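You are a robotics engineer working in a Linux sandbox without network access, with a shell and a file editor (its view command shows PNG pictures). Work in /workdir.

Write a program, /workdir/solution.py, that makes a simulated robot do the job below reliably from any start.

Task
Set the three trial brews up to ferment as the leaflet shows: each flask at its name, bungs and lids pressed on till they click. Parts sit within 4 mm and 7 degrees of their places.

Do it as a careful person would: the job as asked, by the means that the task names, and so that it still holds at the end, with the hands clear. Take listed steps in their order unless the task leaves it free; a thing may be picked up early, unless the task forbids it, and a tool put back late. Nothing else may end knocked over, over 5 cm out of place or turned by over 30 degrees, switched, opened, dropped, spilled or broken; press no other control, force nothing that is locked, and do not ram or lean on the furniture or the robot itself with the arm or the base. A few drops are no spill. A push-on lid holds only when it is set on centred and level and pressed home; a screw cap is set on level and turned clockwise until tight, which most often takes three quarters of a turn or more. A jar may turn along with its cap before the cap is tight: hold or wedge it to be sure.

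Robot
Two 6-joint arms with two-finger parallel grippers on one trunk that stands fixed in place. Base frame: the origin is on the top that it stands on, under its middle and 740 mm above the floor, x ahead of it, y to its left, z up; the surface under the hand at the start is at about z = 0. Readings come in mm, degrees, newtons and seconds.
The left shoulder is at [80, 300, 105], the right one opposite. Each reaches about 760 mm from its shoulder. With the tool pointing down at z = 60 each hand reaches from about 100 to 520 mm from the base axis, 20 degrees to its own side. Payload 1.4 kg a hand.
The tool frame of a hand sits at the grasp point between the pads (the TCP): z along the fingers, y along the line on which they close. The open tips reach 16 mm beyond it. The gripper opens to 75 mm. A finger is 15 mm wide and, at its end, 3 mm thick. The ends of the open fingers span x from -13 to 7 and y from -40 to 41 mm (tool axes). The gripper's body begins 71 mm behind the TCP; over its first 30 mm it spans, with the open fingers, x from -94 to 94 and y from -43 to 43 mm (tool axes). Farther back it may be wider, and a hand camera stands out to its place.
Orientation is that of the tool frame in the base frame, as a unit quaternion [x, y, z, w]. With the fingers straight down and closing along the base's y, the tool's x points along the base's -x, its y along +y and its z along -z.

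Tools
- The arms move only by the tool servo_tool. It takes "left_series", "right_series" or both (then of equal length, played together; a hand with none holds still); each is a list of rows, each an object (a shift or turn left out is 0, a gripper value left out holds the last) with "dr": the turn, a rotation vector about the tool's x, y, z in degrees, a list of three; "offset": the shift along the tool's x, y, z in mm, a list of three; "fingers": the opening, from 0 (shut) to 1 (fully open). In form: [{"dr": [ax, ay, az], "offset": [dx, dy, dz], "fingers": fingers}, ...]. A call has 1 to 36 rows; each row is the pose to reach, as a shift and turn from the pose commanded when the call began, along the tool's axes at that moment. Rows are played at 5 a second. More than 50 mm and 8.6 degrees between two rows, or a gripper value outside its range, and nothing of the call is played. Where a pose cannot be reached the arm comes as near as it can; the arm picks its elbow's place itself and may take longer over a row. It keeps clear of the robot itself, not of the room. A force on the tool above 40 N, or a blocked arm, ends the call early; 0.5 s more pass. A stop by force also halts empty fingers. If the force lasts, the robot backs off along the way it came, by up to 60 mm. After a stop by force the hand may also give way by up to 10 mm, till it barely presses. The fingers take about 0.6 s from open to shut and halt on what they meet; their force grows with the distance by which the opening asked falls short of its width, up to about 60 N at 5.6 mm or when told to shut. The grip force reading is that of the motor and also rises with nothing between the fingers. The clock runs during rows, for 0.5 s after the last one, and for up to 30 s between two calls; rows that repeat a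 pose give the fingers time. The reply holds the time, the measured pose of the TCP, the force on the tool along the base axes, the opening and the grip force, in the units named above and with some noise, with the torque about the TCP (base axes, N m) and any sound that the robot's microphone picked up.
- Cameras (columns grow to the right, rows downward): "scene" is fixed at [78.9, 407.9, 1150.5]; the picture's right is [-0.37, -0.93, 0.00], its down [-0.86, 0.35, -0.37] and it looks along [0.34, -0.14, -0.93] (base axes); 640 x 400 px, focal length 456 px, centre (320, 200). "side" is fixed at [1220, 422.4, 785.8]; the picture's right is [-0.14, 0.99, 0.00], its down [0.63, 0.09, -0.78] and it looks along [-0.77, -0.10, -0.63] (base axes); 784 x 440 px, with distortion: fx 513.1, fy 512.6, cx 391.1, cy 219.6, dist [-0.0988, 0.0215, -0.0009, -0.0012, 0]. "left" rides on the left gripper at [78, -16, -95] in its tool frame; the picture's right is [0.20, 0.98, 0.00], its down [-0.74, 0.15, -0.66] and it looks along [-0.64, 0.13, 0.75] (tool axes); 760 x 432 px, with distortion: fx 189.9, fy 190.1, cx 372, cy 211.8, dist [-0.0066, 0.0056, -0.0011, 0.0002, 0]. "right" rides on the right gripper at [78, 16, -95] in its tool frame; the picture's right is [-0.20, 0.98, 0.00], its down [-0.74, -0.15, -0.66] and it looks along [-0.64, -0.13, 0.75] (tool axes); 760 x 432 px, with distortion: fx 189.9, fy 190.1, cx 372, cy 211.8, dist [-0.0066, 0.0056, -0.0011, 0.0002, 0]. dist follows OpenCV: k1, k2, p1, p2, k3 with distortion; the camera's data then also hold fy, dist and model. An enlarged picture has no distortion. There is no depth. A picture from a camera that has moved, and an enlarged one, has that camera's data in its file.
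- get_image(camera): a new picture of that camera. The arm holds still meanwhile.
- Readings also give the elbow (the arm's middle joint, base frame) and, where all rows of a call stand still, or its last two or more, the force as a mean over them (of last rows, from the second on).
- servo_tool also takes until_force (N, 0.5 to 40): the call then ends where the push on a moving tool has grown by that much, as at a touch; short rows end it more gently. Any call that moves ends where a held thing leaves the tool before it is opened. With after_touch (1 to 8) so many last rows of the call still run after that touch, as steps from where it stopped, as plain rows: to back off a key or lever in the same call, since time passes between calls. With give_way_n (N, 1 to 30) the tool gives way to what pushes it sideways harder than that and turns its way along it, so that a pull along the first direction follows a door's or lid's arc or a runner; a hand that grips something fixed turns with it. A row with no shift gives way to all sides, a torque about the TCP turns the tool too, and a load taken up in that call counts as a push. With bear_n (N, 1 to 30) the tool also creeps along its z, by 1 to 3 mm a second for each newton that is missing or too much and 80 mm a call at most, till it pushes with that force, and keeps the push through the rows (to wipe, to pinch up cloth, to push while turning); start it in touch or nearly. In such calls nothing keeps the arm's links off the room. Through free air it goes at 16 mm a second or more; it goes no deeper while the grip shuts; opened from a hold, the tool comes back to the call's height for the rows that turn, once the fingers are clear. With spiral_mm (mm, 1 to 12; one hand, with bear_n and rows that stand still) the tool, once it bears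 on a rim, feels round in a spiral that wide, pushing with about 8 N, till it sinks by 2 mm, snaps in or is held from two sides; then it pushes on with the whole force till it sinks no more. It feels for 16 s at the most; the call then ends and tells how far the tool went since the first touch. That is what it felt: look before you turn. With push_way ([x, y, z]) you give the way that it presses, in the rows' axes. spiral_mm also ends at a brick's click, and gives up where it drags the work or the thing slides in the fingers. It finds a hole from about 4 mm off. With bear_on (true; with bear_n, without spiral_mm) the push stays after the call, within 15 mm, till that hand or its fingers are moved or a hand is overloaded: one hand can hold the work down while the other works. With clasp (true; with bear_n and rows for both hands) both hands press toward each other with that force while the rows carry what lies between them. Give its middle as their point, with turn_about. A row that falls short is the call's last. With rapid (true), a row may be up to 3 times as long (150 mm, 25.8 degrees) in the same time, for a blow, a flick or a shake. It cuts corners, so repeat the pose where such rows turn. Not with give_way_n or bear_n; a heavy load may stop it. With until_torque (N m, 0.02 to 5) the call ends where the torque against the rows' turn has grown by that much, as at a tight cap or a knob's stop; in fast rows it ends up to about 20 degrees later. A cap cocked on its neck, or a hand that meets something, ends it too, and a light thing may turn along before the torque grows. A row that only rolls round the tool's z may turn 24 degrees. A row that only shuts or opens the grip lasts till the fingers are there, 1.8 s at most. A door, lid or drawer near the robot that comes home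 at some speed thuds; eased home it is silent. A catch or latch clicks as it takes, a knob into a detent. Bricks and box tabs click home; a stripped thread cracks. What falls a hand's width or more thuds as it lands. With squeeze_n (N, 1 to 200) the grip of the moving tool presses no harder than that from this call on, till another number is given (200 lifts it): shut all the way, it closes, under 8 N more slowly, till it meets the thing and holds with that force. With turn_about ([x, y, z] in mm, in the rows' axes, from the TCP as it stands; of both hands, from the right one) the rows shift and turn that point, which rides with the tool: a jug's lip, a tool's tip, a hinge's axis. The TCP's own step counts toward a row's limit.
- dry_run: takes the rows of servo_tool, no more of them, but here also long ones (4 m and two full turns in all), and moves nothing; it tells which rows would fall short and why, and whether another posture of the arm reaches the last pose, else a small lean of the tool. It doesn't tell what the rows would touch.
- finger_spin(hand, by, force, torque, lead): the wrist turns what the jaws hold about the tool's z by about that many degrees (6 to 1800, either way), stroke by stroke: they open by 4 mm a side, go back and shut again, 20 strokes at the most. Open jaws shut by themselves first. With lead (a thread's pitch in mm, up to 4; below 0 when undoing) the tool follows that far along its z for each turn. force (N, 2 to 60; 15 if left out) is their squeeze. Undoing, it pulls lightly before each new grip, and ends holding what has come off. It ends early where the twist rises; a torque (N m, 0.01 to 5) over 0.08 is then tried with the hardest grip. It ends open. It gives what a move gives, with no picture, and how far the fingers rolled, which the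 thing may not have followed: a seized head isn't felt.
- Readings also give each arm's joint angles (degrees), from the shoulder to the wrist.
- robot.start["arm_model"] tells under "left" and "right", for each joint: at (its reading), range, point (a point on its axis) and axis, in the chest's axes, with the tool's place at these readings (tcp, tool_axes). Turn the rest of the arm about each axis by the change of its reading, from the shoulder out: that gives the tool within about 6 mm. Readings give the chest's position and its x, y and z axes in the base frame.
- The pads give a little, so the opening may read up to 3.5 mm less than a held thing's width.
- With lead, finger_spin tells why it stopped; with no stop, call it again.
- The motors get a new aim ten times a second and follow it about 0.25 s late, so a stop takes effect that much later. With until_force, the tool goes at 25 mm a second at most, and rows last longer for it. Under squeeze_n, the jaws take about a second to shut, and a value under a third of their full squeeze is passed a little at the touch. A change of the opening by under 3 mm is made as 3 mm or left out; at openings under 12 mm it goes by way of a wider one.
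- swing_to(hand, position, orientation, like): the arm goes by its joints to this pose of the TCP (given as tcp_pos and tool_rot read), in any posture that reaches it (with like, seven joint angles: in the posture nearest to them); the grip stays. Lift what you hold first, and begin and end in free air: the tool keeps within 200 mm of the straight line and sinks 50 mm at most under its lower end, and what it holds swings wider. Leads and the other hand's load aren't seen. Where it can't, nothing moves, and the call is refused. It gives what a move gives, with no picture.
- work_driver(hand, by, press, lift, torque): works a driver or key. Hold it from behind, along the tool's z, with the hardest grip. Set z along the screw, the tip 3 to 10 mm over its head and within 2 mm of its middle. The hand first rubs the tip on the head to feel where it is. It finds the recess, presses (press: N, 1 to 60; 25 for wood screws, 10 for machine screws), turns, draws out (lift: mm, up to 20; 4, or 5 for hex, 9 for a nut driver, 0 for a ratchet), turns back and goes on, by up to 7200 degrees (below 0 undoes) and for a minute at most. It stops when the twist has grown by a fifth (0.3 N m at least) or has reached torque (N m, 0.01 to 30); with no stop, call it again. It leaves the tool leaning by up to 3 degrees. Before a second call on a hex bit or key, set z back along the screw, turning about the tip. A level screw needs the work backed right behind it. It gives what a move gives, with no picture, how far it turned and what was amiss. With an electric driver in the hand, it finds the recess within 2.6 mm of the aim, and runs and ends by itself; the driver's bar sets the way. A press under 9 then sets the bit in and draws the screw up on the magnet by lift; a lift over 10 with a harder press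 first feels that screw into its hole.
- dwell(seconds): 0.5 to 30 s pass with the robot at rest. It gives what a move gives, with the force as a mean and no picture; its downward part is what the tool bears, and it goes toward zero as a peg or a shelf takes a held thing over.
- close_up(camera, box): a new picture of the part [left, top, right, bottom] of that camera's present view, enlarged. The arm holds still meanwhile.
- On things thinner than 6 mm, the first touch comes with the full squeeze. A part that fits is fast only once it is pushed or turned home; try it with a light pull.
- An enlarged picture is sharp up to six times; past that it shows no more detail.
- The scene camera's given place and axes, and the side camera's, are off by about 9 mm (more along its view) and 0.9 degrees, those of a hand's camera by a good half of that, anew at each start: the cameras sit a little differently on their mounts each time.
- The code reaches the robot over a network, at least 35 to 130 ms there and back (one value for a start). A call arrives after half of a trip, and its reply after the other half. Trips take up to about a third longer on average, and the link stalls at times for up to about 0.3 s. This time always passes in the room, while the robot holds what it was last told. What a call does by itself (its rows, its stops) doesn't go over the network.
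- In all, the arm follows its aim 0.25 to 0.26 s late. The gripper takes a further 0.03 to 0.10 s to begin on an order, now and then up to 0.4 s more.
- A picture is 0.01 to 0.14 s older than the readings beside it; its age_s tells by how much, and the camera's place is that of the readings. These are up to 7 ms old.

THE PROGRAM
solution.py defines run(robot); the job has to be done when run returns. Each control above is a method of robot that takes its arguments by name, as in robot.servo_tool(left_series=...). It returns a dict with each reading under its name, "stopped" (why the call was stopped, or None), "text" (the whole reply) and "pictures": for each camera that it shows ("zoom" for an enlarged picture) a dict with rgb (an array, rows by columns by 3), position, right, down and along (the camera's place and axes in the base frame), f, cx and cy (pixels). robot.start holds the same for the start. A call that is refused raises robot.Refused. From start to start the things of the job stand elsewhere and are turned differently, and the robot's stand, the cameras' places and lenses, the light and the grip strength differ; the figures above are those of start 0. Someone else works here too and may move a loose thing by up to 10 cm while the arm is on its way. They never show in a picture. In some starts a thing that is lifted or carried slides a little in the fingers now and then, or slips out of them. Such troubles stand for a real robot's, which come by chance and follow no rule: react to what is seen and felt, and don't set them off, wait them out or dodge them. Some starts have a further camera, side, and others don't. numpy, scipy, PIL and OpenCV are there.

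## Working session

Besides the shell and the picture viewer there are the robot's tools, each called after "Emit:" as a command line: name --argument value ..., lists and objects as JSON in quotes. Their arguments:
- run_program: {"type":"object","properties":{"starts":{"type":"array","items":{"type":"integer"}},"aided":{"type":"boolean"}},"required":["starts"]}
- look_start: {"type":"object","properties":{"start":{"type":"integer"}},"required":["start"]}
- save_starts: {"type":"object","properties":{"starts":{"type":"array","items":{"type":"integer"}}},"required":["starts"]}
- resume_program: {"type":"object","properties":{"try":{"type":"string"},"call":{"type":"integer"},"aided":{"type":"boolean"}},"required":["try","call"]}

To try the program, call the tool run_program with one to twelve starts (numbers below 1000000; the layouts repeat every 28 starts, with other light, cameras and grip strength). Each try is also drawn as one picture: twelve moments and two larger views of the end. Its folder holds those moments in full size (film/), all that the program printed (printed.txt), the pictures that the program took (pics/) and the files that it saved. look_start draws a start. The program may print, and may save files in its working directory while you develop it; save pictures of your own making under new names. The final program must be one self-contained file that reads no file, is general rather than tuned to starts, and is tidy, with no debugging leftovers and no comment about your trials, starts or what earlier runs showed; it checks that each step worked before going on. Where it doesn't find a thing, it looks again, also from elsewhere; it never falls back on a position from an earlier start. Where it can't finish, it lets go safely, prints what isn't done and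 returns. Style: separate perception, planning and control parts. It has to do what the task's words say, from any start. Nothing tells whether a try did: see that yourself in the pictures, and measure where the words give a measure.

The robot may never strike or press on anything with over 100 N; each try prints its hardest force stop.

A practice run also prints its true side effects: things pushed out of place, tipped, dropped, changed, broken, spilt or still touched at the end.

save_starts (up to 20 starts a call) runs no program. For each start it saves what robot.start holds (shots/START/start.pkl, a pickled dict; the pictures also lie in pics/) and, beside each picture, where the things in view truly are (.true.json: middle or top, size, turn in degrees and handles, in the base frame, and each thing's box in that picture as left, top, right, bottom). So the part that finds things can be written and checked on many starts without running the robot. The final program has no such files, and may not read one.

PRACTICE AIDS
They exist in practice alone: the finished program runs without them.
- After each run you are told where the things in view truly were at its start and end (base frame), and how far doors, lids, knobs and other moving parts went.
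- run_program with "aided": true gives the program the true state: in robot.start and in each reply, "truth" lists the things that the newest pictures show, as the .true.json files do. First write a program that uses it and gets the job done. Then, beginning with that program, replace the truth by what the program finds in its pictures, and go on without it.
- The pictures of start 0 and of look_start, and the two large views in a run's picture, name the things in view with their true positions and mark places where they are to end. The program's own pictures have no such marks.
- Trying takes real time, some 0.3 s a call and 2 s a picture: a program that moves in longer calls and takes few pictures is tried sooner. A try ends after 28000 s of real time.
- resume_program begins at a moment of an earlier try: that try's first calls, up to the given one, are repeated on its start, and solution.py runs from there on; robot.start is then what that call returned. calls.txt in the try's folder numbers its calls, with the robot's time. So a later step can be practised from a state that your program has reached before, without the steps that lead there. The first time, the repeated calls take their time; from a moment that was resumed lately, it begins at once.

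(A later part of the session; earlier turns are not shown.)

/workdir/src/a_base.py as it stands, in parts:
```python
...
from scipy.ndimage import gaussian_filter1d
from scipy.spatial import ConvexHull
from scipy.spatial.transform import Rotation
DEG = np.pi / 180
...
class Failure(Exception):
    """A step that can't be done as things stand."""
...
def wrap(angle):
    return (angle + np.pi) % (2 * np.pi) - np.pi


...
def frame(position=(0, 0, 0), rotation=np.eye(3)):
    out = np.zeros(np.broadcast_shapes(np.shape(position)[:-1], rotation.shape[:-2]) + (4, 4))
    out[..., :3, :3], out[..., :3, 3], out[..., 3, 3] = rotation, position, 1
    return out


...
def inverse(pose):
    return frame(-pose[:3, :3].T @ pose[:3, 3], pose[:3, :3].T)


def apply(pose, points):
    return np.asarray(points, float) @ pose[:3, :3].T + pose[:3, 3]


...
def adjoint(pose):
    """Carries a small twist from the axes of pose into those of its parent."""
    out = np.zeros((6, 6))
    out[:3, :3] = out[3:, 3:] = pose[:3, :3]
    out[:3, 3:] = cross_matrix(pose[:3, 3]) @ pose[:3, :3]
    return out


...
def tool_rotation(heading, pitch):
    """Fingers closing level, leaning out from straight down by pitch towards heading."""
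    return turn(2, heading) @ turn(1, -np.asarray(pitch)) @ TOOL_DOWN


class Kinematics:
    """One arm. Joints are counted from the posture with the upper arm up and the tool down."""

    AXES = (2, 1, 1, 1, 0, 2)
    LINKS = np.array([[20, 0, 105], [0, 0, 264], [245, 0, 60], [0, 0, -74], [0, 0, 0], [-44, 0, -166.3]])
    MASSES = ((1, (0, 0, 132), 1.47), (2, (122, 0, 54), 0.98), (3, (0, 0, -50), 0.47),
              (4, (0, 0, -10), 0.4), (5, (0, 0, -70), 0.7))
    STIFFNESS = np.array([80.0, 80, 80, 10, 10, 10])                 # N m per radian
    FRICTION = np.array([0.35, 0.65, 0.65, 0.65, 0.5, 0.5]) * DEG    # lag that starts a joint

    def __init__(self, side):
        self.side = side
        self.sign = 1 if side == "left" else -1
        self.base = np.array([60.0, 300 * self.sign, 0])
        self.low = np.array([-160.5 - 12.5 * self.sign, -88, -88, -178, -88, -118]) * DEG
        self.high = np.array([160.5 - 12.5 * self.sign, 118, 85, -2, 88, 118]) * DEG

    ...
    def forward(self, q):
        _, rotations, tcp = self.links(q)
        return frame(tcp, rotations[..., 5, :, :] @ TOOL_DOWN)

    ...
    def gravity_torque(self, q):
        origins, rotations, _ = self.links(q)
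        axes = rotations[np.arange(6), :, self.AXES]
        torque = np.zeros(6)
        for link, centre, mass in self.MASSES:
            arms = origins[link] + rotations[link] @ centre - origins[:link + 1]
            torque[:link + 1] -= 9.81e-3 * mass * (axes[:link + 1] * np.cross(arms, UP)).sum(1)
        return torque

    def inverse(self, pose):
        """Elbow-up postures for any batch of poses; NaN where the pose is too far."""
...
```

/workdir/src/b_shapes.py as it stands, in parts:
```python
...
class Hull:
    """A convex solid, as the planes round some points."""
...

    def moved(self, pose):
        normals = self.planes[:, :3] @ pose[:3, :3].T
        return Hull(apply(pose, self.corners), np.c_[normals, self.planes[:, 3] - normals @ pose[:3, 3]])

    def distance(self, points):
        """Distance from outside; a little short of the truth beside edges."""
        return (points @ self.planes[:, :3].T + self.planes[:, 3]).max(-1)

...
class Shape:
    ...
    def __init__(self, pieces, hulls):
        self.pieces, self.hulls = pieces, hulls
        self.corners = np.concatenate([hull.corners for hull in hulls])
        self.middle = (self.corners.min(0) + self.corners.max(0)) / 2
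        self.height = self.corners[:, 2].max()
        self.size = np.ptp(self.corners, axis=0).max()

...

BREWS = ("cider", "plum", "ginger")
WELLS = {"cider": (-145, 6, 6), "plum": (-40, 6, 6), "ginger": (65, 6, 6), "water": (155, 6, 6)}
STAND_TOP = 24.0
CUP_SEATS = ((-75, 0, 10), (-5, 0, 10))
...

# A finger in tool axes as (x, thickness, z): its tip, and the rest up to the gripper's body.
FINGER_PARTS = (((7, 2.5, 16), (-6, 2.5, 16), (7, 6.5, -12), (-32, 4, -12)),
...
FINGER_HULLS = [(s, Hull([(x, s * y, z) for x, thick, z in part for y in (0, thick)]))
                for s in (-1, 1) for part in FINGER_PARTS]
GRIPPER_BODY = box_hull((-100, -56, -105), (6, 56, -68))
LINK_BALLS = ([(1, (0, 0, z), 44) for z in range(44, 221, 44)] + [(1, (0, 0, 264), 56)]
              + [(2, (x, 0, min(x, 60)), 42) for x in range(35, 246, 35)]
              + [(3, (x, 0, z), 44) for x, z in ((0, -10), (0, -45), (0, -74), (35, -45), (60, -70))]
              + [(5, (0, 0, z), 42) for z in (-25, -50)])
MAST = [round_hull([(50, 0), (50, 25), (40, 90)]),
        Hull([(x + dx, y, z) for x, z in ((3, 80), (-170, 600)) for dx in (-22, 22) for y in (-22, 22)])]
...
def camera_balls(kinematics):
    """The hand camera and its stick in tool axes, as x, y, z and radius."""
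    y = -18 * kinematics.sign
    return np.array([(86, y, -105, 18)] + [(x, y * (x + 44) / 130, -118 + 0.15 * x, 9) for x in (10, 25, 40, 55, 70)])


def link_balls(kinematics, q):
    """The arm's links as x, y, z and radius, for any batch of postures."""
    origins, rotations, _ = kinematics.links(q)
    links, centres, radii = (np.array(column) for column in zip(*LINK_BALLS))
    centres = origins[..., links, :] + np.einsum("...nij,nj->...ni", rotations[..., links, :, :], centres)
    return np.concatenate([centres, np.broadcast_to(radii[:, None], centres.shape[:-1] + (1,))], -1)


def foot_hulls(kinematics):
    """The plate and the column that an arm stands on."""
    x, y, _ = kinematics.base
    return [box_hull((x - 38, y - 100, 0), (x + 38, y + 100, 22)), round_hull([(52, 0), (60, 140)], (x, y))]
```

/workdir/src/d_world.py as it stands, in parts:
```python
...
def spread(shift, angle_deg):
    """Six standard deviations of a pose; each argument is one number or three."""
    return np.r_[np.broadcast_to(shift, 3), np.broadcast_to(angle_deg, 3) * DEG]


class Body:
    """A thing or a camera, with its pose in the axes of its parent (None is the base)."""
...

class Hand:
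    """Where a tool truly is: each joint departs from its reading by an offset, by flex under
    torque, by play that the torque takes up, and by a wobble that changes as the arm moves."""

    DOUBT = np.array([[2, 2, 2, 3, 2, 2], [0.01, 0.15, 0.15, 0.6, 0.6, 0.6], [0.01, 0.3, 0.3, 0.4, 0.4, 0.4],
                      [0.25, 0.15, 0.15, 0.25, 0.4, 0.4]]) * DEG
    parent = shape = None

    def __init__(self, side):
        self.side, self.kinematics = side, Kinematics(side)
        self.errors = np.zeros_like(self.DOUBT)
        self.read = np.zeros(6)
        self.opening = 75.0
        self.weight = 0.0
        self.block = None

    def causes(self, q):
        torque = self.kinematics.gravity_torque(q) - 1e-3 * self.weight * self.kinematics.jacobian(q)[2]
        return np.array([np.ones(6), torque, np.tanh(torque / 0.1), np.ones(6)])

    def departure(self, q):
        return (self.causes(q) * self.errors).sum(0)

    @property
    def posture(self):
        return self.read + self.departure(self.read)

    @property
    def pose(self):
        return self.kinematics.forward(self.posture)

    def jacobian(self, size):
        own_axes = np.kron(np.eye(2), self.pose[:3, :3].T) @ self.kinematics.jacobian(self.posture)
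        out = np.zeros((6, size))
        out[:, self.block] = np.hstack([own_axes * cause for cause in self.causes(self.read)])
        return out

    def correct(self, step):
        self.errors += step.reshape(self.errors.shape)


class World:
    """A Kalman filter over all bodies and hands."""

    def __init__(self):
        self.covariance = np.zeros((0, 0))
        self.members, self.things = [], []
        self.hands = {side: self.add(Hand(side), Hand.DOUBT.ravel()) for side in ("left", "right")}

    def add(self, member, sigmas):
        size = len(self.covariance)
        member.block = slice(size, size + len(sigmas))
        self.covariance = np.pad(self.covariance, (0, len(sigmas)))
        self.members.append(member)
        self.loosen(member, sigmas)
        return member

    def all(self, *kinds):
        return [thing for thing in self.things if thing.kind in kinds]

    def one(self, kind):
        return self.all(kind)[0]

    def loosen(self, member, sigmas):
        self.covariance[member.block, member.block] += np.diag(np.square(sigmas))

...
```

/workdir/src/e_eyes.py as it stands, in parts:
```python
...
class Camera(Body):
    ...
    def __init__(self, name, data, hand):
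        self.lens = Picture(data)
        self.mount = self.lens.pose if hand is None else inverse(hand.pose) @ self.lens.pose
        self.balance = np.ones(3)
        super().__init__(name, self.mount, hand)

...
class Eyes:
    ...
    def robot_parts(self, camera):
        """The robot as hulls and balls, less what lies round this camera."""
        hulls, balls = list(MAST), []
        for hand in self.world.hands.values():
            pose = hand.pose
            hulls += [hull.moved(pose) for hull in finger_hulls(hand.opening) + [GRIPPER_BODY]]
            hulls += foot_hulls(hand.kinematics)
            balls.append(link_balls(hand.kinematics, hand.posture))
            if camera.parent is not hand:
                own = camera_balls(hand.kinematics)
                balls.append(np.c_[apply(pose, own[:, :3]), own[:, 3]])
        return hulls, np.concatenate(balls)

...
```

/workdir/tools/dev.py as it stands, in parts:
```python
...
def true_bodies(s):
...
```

```bash
cd /workdir
python3 - <<'E'
s=open('/workdir/src/d_world.py').read()
a=s.index('class Hand:'); b=s.index('class World:')
s=s[:a]+'''class Hand:
    """Where a tool truly is. The arm's foot is a little off, and each joint departs from its reading
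    by an offset, by flex and play that follow the motor's torque, and by a wobble."""

    DOUBT = np.array([[0.1, 1, 1, 3, 1.5, 1.5], [0.02, 0.02, 0.02, 0.3, 0.5, 0.5], [0.15, 0.1, 0.1, 0.25, 0.15, 0.15],
                      [0.06, 0.04, 0.04, 0.08, 0.1, 0.1]]) * DEG
    USUAL = np.array([[0] * 6, [-0.02, -0.02, -0.02, -0.3, -0.5, -0.5], [-0.12, -0.05, -0.05, -0.1, -0.05, -0.05],
                      [0] * 6]) * DEG
    shape = None

    def __init__(self, side):
        self.side, self.kinematics = side, Kinematics(side)
        self.foot = Body("foot", frame(self.kinematics.base))
        self.errors = self.USUAL.copy()
        self.read, self.command = np.zeros(6), np.zeros(6)
        self.opening = OPEN
        self.block = None

    def causes(self, read, lag):
        stiffness = self.kinematics.STIFFNESS
        torque = stiffness * lag - self.kinematics.gravity_torque(read)
        return np.array([np.ones(6), torque, np.tanh(torque / (0.1 * DEG * stiffness)), np.ones(6)])

    def departure(self, read, lag):
        """The true joint angles less the read ones, with the motors aiming lag ahead."""
        return (self.causes(read, lag) * self.errors).sum(0)

    @property
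    def misplacement(self):
        return self.foot.pose @ frame(-self.kinematics.base)

    @property
    def posture(self):
        return self.read + self.departure(self.read, self.command - self.read)

    @property
    def pose(self):
        return self.misplacement @ self.kinematics.forward(self.posture)

    def posture_for(self, poses):
        return self.kinematics.inverse(inverse(self.misplacement) @ poses)

    def room(self, postures):
        """How far the joints are from their limits, truly and as read."""
        return np.minimum(self.kinematics.room(postures), self.kinematics.room(postures - self.errors[0]))

    def balls(self, postures):
        balls = link_balls(self.kinematics, postures)
        balls[..., :3] = apply(self.misplacement, balls[..., :3])
        return balls

    def jacobian(self, size):
        posture = self.posture
        tool = self.kinematics.forward(posture)
        own_axes = np.kron(np.eye(2), tool[:3, :3].T) @ self.kinematics.jacobian(posture)
        out = adjoint(inverse(tool) @ frame(self.kinematics.base)) @ self.foot.jacobian(size)
        out[:, self.block] = np.hstack([own_axes * cause for cause in self.causes(self.read, self.command - self.read)])
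        return out

    def correct(self, step):
        self.errors += step.reshape(self.errors.shape)


'''+s[b:]
s=s.replace('''for side in ("left", "right")}
''','''for side in ("left", "right")}
        for hand in self.hands.values():
            self.add(hand.foot, spread((12, 12, 6), (1, 1, 1.5)))
''')
s=s.replace('''    def loosen(self''','''    def carried(self, hand):
        return next((thing for thing in self.things if thing.parent is hand), None)

    def loosen(self''')
open('/workdir/src/d_world.py','w').write(s)
s=open('/workdir/src/e_eyes.py').read()
s=s.replace("balls.append(link_balls(hand.kinematics, hand.posture))","balls.append(hand.balls(hand.posture))")
s=s.replace("inverse(hand.pose) @ self.lens.pose","inverse(hand.kinematics.forward(hand.read)) @ self.lens.pose")
open('/workdir/src/e_eyes.py','w').write(s)
s=open('/workdir/src/b_shapes.py').read()
s=s.replace("# A finger in tool axes","OPEN = 75.0\n# A finger in tool axes")
s=s.replace("(x + 38, y + 100, 22)","(x + 38, y + 100, 8)")
s=s.replace('''    def moved(self, pose):
''','''    def skin(self, step):
        """Points along the solid's edges and across its faces, about step apart."""
        triangles = self.corners[ConvexHull(self.corners).simplices]
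        ends = np.concatenate([triangles[:, [0, 1]], triangles[:, [1, 2]], triangles[:, [0, 2]]])
        share = np.linspace(0, 1, 13)[:, None, None]
        points = np.concatenate([self.corners, (share * ends[:, 0] + (1 - share) * ends[:, 1]).reshape(-1, 3)])
        return points[np.unique(np.floor(points / step), axis=0, return_index=True)[1]]

    def moved(self, pose):
''')
s=s.replace('''        self.size = np.ptp''','''        self.skin = np.concatenate([hull.skin(20) for hull in hulls])
        self.size = np.ptp''')
s=s.replace('''BREWS = ("cider", "plum", "ginger")
''','''BREWS = ("cider", "plum", "ginger")
VESSELS = BREWS + ("water",)
''')
open('/workdir/src/b_shapes.py','w').write(s)
s=open('/workdir/src/a_base.py').read()
s=s.replace("from scipy.spatial import ConvexHull","from scipy.sparse.csgraph import dijkstra\nfrom scipy.spatial import ConvexHull")
s=s.replace("    FRICTION = np.array([0.35, 0.65, 0.65, 0.65, 0.5, 0.5]) * DEG    # lag that starts a joint","    FRICTION = np.array([0.28, 0.35, 0.38, 0.45, 0.33, 0.35]) * DEG  # how far a moving joint stops short")
s=s.replace('''        torque = np.zeros(6)
        for link''','''        torque = np.zeros(6)
        for link''')
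open('/workdir/src/a_base.py','w').write(s)
E
cat > src/g_plan.py <<'E'
# ======================================================================================
# PLANNING: clearance
# ======================================================================================

class Fence:
    """The area that the arms keep over: where things and robot stood at first, and some way round,
    but not behind the leaflet, where there may be a wall."""

    def __init__(self, world, robot_points):
        points = np.concatenate([robot_points] + [apply(thing.pose, thing.shape.corners) for thing in world.things])
        lines = ConvexHull(points[:, :2]).equations
        allowance = 250.0
        if world.all("leaflet") and world.all("stand"):
            across = world.one("leaflet").pose[:2, 1]
            back = across * np.sign(across @ (world.one("leaflet").pose[:2, 3] - world.one("stand").pose[:2, 3]))
            allowance = np.where(lines[:, :2] @ back > 0.85, 25.0, allowance)
        self.normals, self.offsets = lines[:, :2], lines[:, 2] - allowance

    def gaps(self, balls):
        return -((balls[..., :2] @ self.normals.T + self.offsets).max(-1) + balls[..., 3]).max(-1)


class Clearance:
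    """How near an arm comes to everything else, for batches of tool poses."""

    FAR = 40.0
    FINGER_SKIN = [(s, hull.skin(14)) for s, hull in FINGER_HULLS]
    BODY_SKIN = GRIPPER_BODY.skin(28)

    def __init__(self, world, hand, opening, places=None, close=(), load=None):
        """places: poses that some things are to be taken at (None: gone); close: things that the
        fingertips, like the table, may come up to; load: points of a held thing in tool axes."""
        self.hand, self.fence, places = hand, world.fence, places or {}
        fingers = np.concatenate([points + (0, s * opening / 2, 0) for s, points in self.FINGER_SKIN])
        points = np.concatenate([fingers, self.BODY_SKIN] + ([] if load is None else [load]))
        self.tool = np.concatenate([np.c_[points, np.zeros(len(points))], camera_balls(hand.kinematics)])
        self.tips = np.zeros(len(self.tool) + len(LINK_BALLS), bool)
        self.tips[:len(fingers)] = bool(close) & (fingers[:, 2] > -45)
        self.own = np.arange(len(self.tips)) < len(self.tool)
        self.obstacles = [(hull, ~np.zeros_like(self.tips)) for hull in MAST]
        for thing in world.things:
            pose = places.get(thing, thing.pose)
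            if pose is not None and (thing in places or thing.parent is not hand):
                exposed = ~(self.tips & (thing in close))
                self.obstacles += [(hull.moved(pose), exposed) for hull in thing.shape.hulls]
        for other in world.hands.values():
            exposed = self.own | (other is not hand)
            self.obstacles += [(hull, exposed) for hull in foot_hulls(other.kinematics)]
            if other is not hand:
                tool = np.concatenate([fingers, self.BODY_SKIN, camera_balls(other.kinematics)[:, :3]])
                self.obstacles.append((Hull(apply(other.pose, tool)), exposed))
                self.other_balls = other.balls(other.posture)

    def gaps(self, poses, postures):
        tool = np.einsum("nij,mj->nmi", poses[:, :3, :3], self.tool[:, :3]) + poses[:, None, :3, 3]
        tool = np.concatenate([tool, np.broadcast_to(self.tool[:, 3:], tool.shape[:2] + (1,))], -1)
        links = self.hand.balls(postures)
        balls = np.concatenate([tool, links], 1)
        centres, radii = balls[..., :3], balls[..., 3]
        gaps = np.where(self.tips, self.FAR, np.minimum(centres[..., 2] - radii, self.FAR))
        for hull, exposed in self.obstacles:
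            low, high = hull.corners.min(0), hull.corners.max(0)
            near = exposed & (np.maximum(low - centres, centres - high).max(-1) < radii + self.FAR)
            if near.any():
                gaps[near] = np.minimum(gaps[near], hull.distance(centres[near]) - radii[near])
        sparse = balls[:, np.r_[0:len(self.tool):6, len(self.tool) - 6:balls.shape[1]]]
        upper_arm = self._ball_gaps(sparse[:, :-len(LINK_BALLS)], links[:, :5]) - 10
        other_arm = self._ball_gaps(sparse, self.other_balls[None]) - 25
        out = np.min([gaps.min(1), upper_arm, other_arm], axis=0)
        return out if self.fence is None else np.minimum(out, self.fence.gaps(sparse))

    @staticmethod
    def _ball_gaps(some, others):
        apart = np.linalg.norm(some[:, :, None, :3] - others[:, None, :, :3], axis=-1)
        return (apart - some[:, :, None, 3] - others[:, None, :, 3]).min((1, 2))

    def judge(self, poses):
        """The gap and the joints' room at each pose; both are below 0 where it can't be reached."""
        postures = self.hand.posture_for(poses)
        room = self.hand.room(postures)
        gaps, reached = np.full(len(poses), -1.0), np.flatnonzero(room > 0)
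        for batch in np.array_split(reached, 1 + len(reached) // 200):
            if len(batch):
                gaps[batch] = self.gaps(poses[batch], postures[batch])
        return gaps, room


# ======================================================================================
# PLANNING: ways through the air
# ======================================================================================

class Router:
    """Finds a way for a tool whose fingers stay level.

    A stance is (bearing, radius, height, heading less bearing, pitch), seen from the arm's foot.
    """

    SCALE = np.array([400.0, 1, 1, 220, 220])
    GAP = 22.0

    def __init__(self, clearance, rng, sway):
        """sway: how far the pitch may stray on the way."""
        self.clearance, self.rng, self.sway = clearance, rng, sway
        self.foot = clearance.hand.kinematics.base

    def stance(self, pose):
        x, y, z = pose[:3, 3] - self.foot
        bearing, heading = np.arctan2(y, x), np.arctan2(-pose[0, 1], pose[1, 1])
        return np.array([bearing, np.hypot(x, y), z, wrap(heading - bearing), np.arctan2(-pose[2, 0], -pose[2, 2])])

    def poses(self, stances):
        bearing, radius, height, swing, pitch = stances.T
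        positions = np.c_[radius * np.cos(bearing), radius * np.sin(bearing), height] + self.foot
        return frame(positions, tool_rotation(bearing + swing, pitch))

    def line(self, start, end, step):
        count = int(np.linalg.norm((end - start) * self.SCALE) / step) + 1
        return start + np.linspace(0, 1, count + 1)[:, None] * (end - start)

    def free(self, stances):
        """Near the way's ends, no more gap and room are asked for than the ends have."""
        gaps, room = self.clearance.judge(self.poses(stances))
        away = np.linalg.norm((stances[:, None] - self.ends) * self.SCALE, axis=-1)
        wanted_gap = np.minimum((self.end_gaps - 1.5 + 0.15 * away).min(1), self.gap)
        wanted_room = np.minimum((self.end_room - DEG + 0.02 * DEG * away).min(1), 3 * DEG)
        return (gaps >= wanted_gap) & (room >= wanted_room)

    def passable(self, start, end):
        return self.free(self.line(start, end, 14)).all()

    def way(self, start, end):
        """The corners of a free way between two poses, as stances."""
        self.ends = np.array([self.stance(start), self.stance(end)])
        self.end_gaps, self.end_room = self.clearance.judge(self.poses(self.ends))
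        for self.gap, count in ((self.GAP, 300), (self.GAP, 900), (0.5 * self.GAP, 1200)):
            if self.passable(*self.ends):
                return self.ends
            corners = self._search(np.vstack([self.ends, self._samples(count)]))
            if corners is not None:
                return self._straighten(corners)
        raise Failure("there is no free way for the arm")

    def _samples(self, count):
        share = np.clip(self.rng.uniform(-0.35, 1.35, (3 * count, 1)), 0, 1)
        scatter = self.rng.standard_normal((3 * count, 5)) * self.rng.uniform(0.1, 1, (3 * count, 1))
        stances = self.ends[0] + share * (self.ends[1] - self.ends[0]) + scatter * (0.35, 130, 0, 0.4, 0.35)
        stances[:, 2] += np.abs(scatter[:, 2]) * 170
        stances[:, 4] = np.clip(stances[:, 4], self.ends[:, 4].min() - self.sway, self.ends[:, 4].max() + self.sway)
        stances = stances[self.clearance.hand.room(self.clearance.hand.posture_for(self.poses(stances))) > 0][:count]
        return stances[self.free(stances)]

    def _search(self, nodes):
        """The shortest and lowest way over a graph whose edges are tested only when they are wanted."""
        scaled = nodes * self.SCALE
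        lengths = np.linalg.norm(scaled[:, None] - scaled, axis=-1)
        linked = lengths <= np.sort(lengths, axis=1)[:, [min(14, len(nodes) - 1)]]
        linked[:2] |= lengths[:2] < 200
        costs = lengths * (1 + (nodes[:, None, 2] + nodes[:, 2]) / 600) * (linked | linked.T)
        passed = set()
        for _ in range(250):
            before = dijkstra(costs, indices=1, return_predecessors=True)[1]
            if before[0] < 0:
                return None
            route = [0]
            while route[-1] != 1:
                route.append(before[route[-1]])
            for a, b in itertools.pairwise(route):
                if (a, b) not in passed and not self.passable(nodes[a], nodes[b]):
                    costs[a, b] = costs[b, a] = 0
                    break
                passed.add((a, b))
            else:
                return nodes[route]
        return None

    def _straighten(self, corners):
        kept = [0]
        while kept[-1] < len(corners) - 1:
            kept.append(next(k for k in range(len(corners) - 1, kept[-1], -1)
                             if k == kept[-1] + 1 or self.passable(corners[kept[-1]], corners[k])))
        return corners[kept]


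E
cat > tools/t16.py <<'E'
exec(open('/workdir/tools/dev.py').read())
sys.path.insert(0,'/workdir/tools'); from truth import start
K=Kinematics('left'); KR=Kinematics('right')
def prange(K,p,margin=2.5):
    b=np.arctan2(p[1]-K.base[1],p[0]-K.base[0]); th=np.arange(0,115.); q=K.inverse(frame(p,tool_rotation(b,th*DEG))); ok=K.room(q)>margin*DEG
    return (int(th[ok].min()),int(th[ok].max())) if ok.any() else None
for s in range(28):
    d=dict(true_bodies(s)); S=d['stand']; w=apply(S,WELLS['cider']); r=lambda p:int(np.hypot(p[0]-60,p[1]-300))
    print(s,'well',r(w),'flask',prange(K,w+[0,0,175]),'lid',prange(K,np.r_[w[:2],262]),'jarwell',r(apply(S,WELLS['water'])),prange(K,apply(S,WELLS['water'])+[0,0,108]),*[f"{k[:3]} {r(d[k][:3,3])} {prange(K,d[k][:3,3]+[0,0,144 if k!='water' else 108])}" for k in VESSELS if k in d])
E
python3 tools/t16.py
```

```text
0 well 494 flask (26, 107) lid (39, 114) jarwell 332 (0, 88) cid 543 (31, 105) plu 666 (56, 114) gin 660 (55, 114) wat 574 (33, 104)
1 well 245 flask (4, 96) lid (23, 114) jarwell 226 (0, 79) cid 331 (0, 93) plu 499 (22, 103) gin 471 (17, 101) wat 376 (0, 94)
2 well 438 flask (18, 105) lid (31, 114) jarwell 310 (0, 83) cid 548 (32, 106) plu 560 (34, 107) gin 749 (80, 114) wat 629 (45, 110)
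3 well 457 flask (20, 106) lid (34, 114) jarwell 269 (0, 80) cid 578 (38, 108) plu 728 (73, 114) gin 692 (63, 114) wat 547 (27, 102)
4 well 480 flask (24, 106) lid (37, 114) jarwell 279 (0, 80) cid 533 (29, 105) plu 745 (79, 114) gin 644 (52, 114) wat 639 (47, 111)
5 well 434 flask (17, 105) lid (31, 114) jarwell 324 (0, 86) cid 538 (30, 105) plu 673 (58, 114) gin 648 (53, 114) wat 528 (23, 100)
6 well 425 flask (16, 105) lid (30, 114) jarwell 309 (0, 83) cid 540 (30, 105) plu 703 (66, 114) gin 707 (67, 114) wat 579 (34, 104)
7 well 480 flask (24, 106) lid (37, 114) jarwell 285 (0, 81) cid 582 (39, 108) plu 732 (74, 114) gin 740 (77, 114) wat 616 (42, 108)
8 well 485 flask (24, 107) lid (38, 114) jarwell 284 (0, 81) cid 565 (35, 107) plu 677 (59, 114) gin 686 (61, 114) wat 558 (30, 103)
9 well 515 flask (30, 108) lid (43, 114) jarwell 301 (0, 82) cid 578 (38, 108) plu 728 (73, 114) gin 707 (67, 114) wat 605 (40, 107)
10 well 506 flask (28, 108) lid (41, 114) jarwell 302 (0, 82) cid 591 (40, 109) plu 742 (78, 114) gin 716 (69, 114) wat 621 (43, 109)
11 well 253 flask (4, 95) lid (23, 114) jarwell 281 (0, 80) cid 255 (0, 86) plu 535 (29, 105) gin 469 (16, 101) wat 357 (0, 93)
12 well 477 flask (23, 106) lid (36, 114) jarwell 314 (0, 84) cid 597 (42, 110) plu 703 (66, 114) gin 722 (71, 114) wat 509 (19, 99)
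13 well 467 flask (22, 106) lid (35, 114) jarwell 335 (0, 88) cid 564 (35, 107) plu 683 (61, 114) gin 685 (61, 114) wat 561 (30, 103)
14 well 482 flask (24, 107) lid (37, 114) jarwell 304 (0, 83) cid 480 (18, 102) plu 598 (42, 110) gin 771 (92, 114) wat 622 (43, 109)
15 well 461 flask (21, 106) lid (34, 114) jarwell 316 (0, 84) cid 557 (34, 106) plu 730 (73, 114) gin 700 (65, 114) wat 612 (41, 108)
16 well 484 flask (24, 107) lid (38, 114) jarwell 312 (0, 84) cid 581 (39, 108) plu 712 (68, 114) gin 708 (67, 114) wat 539 (26, 101)
17 well 502 flask (28, 107) lid (41, 114) jarwell 299 (0, 82) cid 636 (50, 114) plu 762 (86, 114) gin 708 (67, 114) wat 633 (46, 110)
18 well 467 flask (22, 106) lid (35, 114) jarwell 312 (0, 84) cid 565 (35, 107) plu 661 (55, 114) gin 691 (62, 114) wat 648 (49, 112)
19 well 461 flask (21, 106) lid (34, 114) jarwell 291 (0, 81) cid 599 (42, 110) plu 705 (66, 114) gin 650 (53, 114) wat 578 (34, 104)
20 well 459 flask (20, 106) lid (34, 114) jarwell 345 (0, 91) cid 619 (46, 112) plu 743 (78, 114) gin 568 (36, 107) wat 659 (51, 114)
21 well 451 flask (19, 106) lid (33, 114) jarwell 317 (0, 85) cid 415 (9, 100) plu 664 (56, 114) gin 589 (40, 109) wat 583 (35, 105)
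22 well 480 flask (24, 106) lid (37, 114) jarwell 317 (0, 85) cid 538 (30, 105) plu 724 (72, 114) gin 640 (51, 114) wat 585 (35, 105)
23 well 416 flask (15, 105) lid (29, 114) jarwell 316 (0, 84) cid 510 (24, 103) plu 554 (33, 106) gin 647 (52, 114) wat 645 (48, 112)
24 well 456 flask (20, 106) lid (33, 114) jarwell 242 (0, 79) cid 529 (28, 104) plu 674 (58, 114) gin 677 (59, 114) wat 553 (29, 102)
25 well 473 flask (22, 106) lid (36, 114) jarwell 313 (0, 84) cid 382 (5, 99) plu 650 (53, 114) gin 598 (42, 110) wat 589 (36, 105)
26 well 494 flask (26, 107) lid (39, 114) jarwell 322 (0, 86) cid 575 (37, 108) plu 699 (65, 114) gin 716 (69, 114) wat 541 (26, 101)
27 well 559 flask (39, 111) lid (50, 114) jarwell 320 (0, 85) cid 687 (62, 114) plu 834 None gin 747 (79, 114) wat 658 (51, 114)
```

```bash
cd /workdir && ls -la src tools && wc -l src/*.py
```

```text
src:
total 80
drwxr-xr-x 2 agent agent  4096 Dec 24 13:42 .
drwxr-xr-x 9 agent agent  4096 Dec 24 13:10 ..
-rw-r--r-- 1 agent agent  7156 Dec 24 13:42 a_base.py
-rw-r--r-- 1 agent agent 18594 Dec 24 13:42 b_shapes.py
-rw-r--r-- 1 agent agent 10725 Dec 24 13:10 c_edges.py
-rw-r--r-- 1 agent agent  8179 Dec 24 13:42 d_world.py
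-rw-r--r-- 1 agent agent 10718 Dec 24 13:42 e_eyes.py
-rw-r--r-- 1 agent agent  9643 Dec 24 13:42 g_plan.py

tools:
total 128
drwxr-xr-x 2 agent agent 4096 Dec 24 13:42 .
drwxr-xr-x 9 agent agent 4096 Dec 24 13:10 ..
-rw-r--r-- 1 agent agent  941 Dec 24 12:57 cam.py
-rw-r--r-- 1 agent agent 1851 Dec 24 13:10 dev.py
-rw-r--r-- 1 agent agent 1427 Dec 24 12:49 e1.py
-rw-r--r-- 1 agent agent 2426 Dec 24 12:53 e2.py
-rw-r--r-- 1 agent agent 2779 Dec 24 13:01 e3.py
-rw-r--r-- 1 agent agent 1444 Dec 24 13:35 e4.py
-rw-r--r-- 1 agent agent 2921 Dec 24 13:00 fitarm.py
-rw-r--r-- 1 agent agent 3991 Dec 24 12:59 fitstand.py
-rw-r--r-- 1 agent agent 2734 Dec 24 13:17 geo.py
-rw-r--r-- 1 agent agent 1272 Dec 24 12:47 k0.py
-rw-r--r-- 1 agent agent 2034 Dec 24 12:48 kin.py
-rw-r--r-- 1 agent agent 2652 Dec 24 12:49 lab.py
-rw-r--r-- 1 agent agent  500 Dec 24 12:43 mont.py
-rw-r--r-- 1 agent agent  738 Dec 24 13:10 t1.py
-rw-r--r-- 1 agent agent 2052 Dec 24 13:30 t10.py
-rw-r--r-- 1 agent agent 3164 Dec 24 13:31 t11.py
-rw-r--r-- 1 agent agent 2588 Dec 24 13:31 t12.py
-rw-r--r-- 1 agent agent 1398 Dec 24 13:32 t13.py
-rw-r--r-- 1 agent agent  370 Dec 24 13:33 t14.py
-rw-r--r-- 1 agent agent 1438 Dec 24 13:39 t15.py
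-rw-r--r-- 1 agent agent  804 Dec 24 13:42 t16.py
-rw-r--r-- 1 agent agent 1650 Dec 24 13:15 t2.py
-rw-r--r-- 1 agent agent 1369 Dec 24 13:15 t3.py
-rw-r--r-- 1 agent agent 2829 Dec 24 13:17 t4.py
-rw-r--r-- 1 agent agent 1658 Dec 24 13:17 t5.py
-rw-r--r-- 1 agent agent 1069 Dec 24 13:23 t6.py
-rw-r--r-- 1 agent agent 2031 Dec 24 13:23 t7.py
-rw-r--r-- 1 agent agent  832 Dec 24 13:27 t8.py
-rw-r--r-- 1 agent agent 1450 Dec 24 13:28 t9.py
-rw-r--r-- 1 agent agent  419 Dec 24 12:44 truth.py
  189 src/a_base.py
  369 src/b_shapes.py
  197 src/c_edges.py
  195 src/d_world.py
  206 src/e_eyes.py
  183 src/g_plan.py
 1339 total
```

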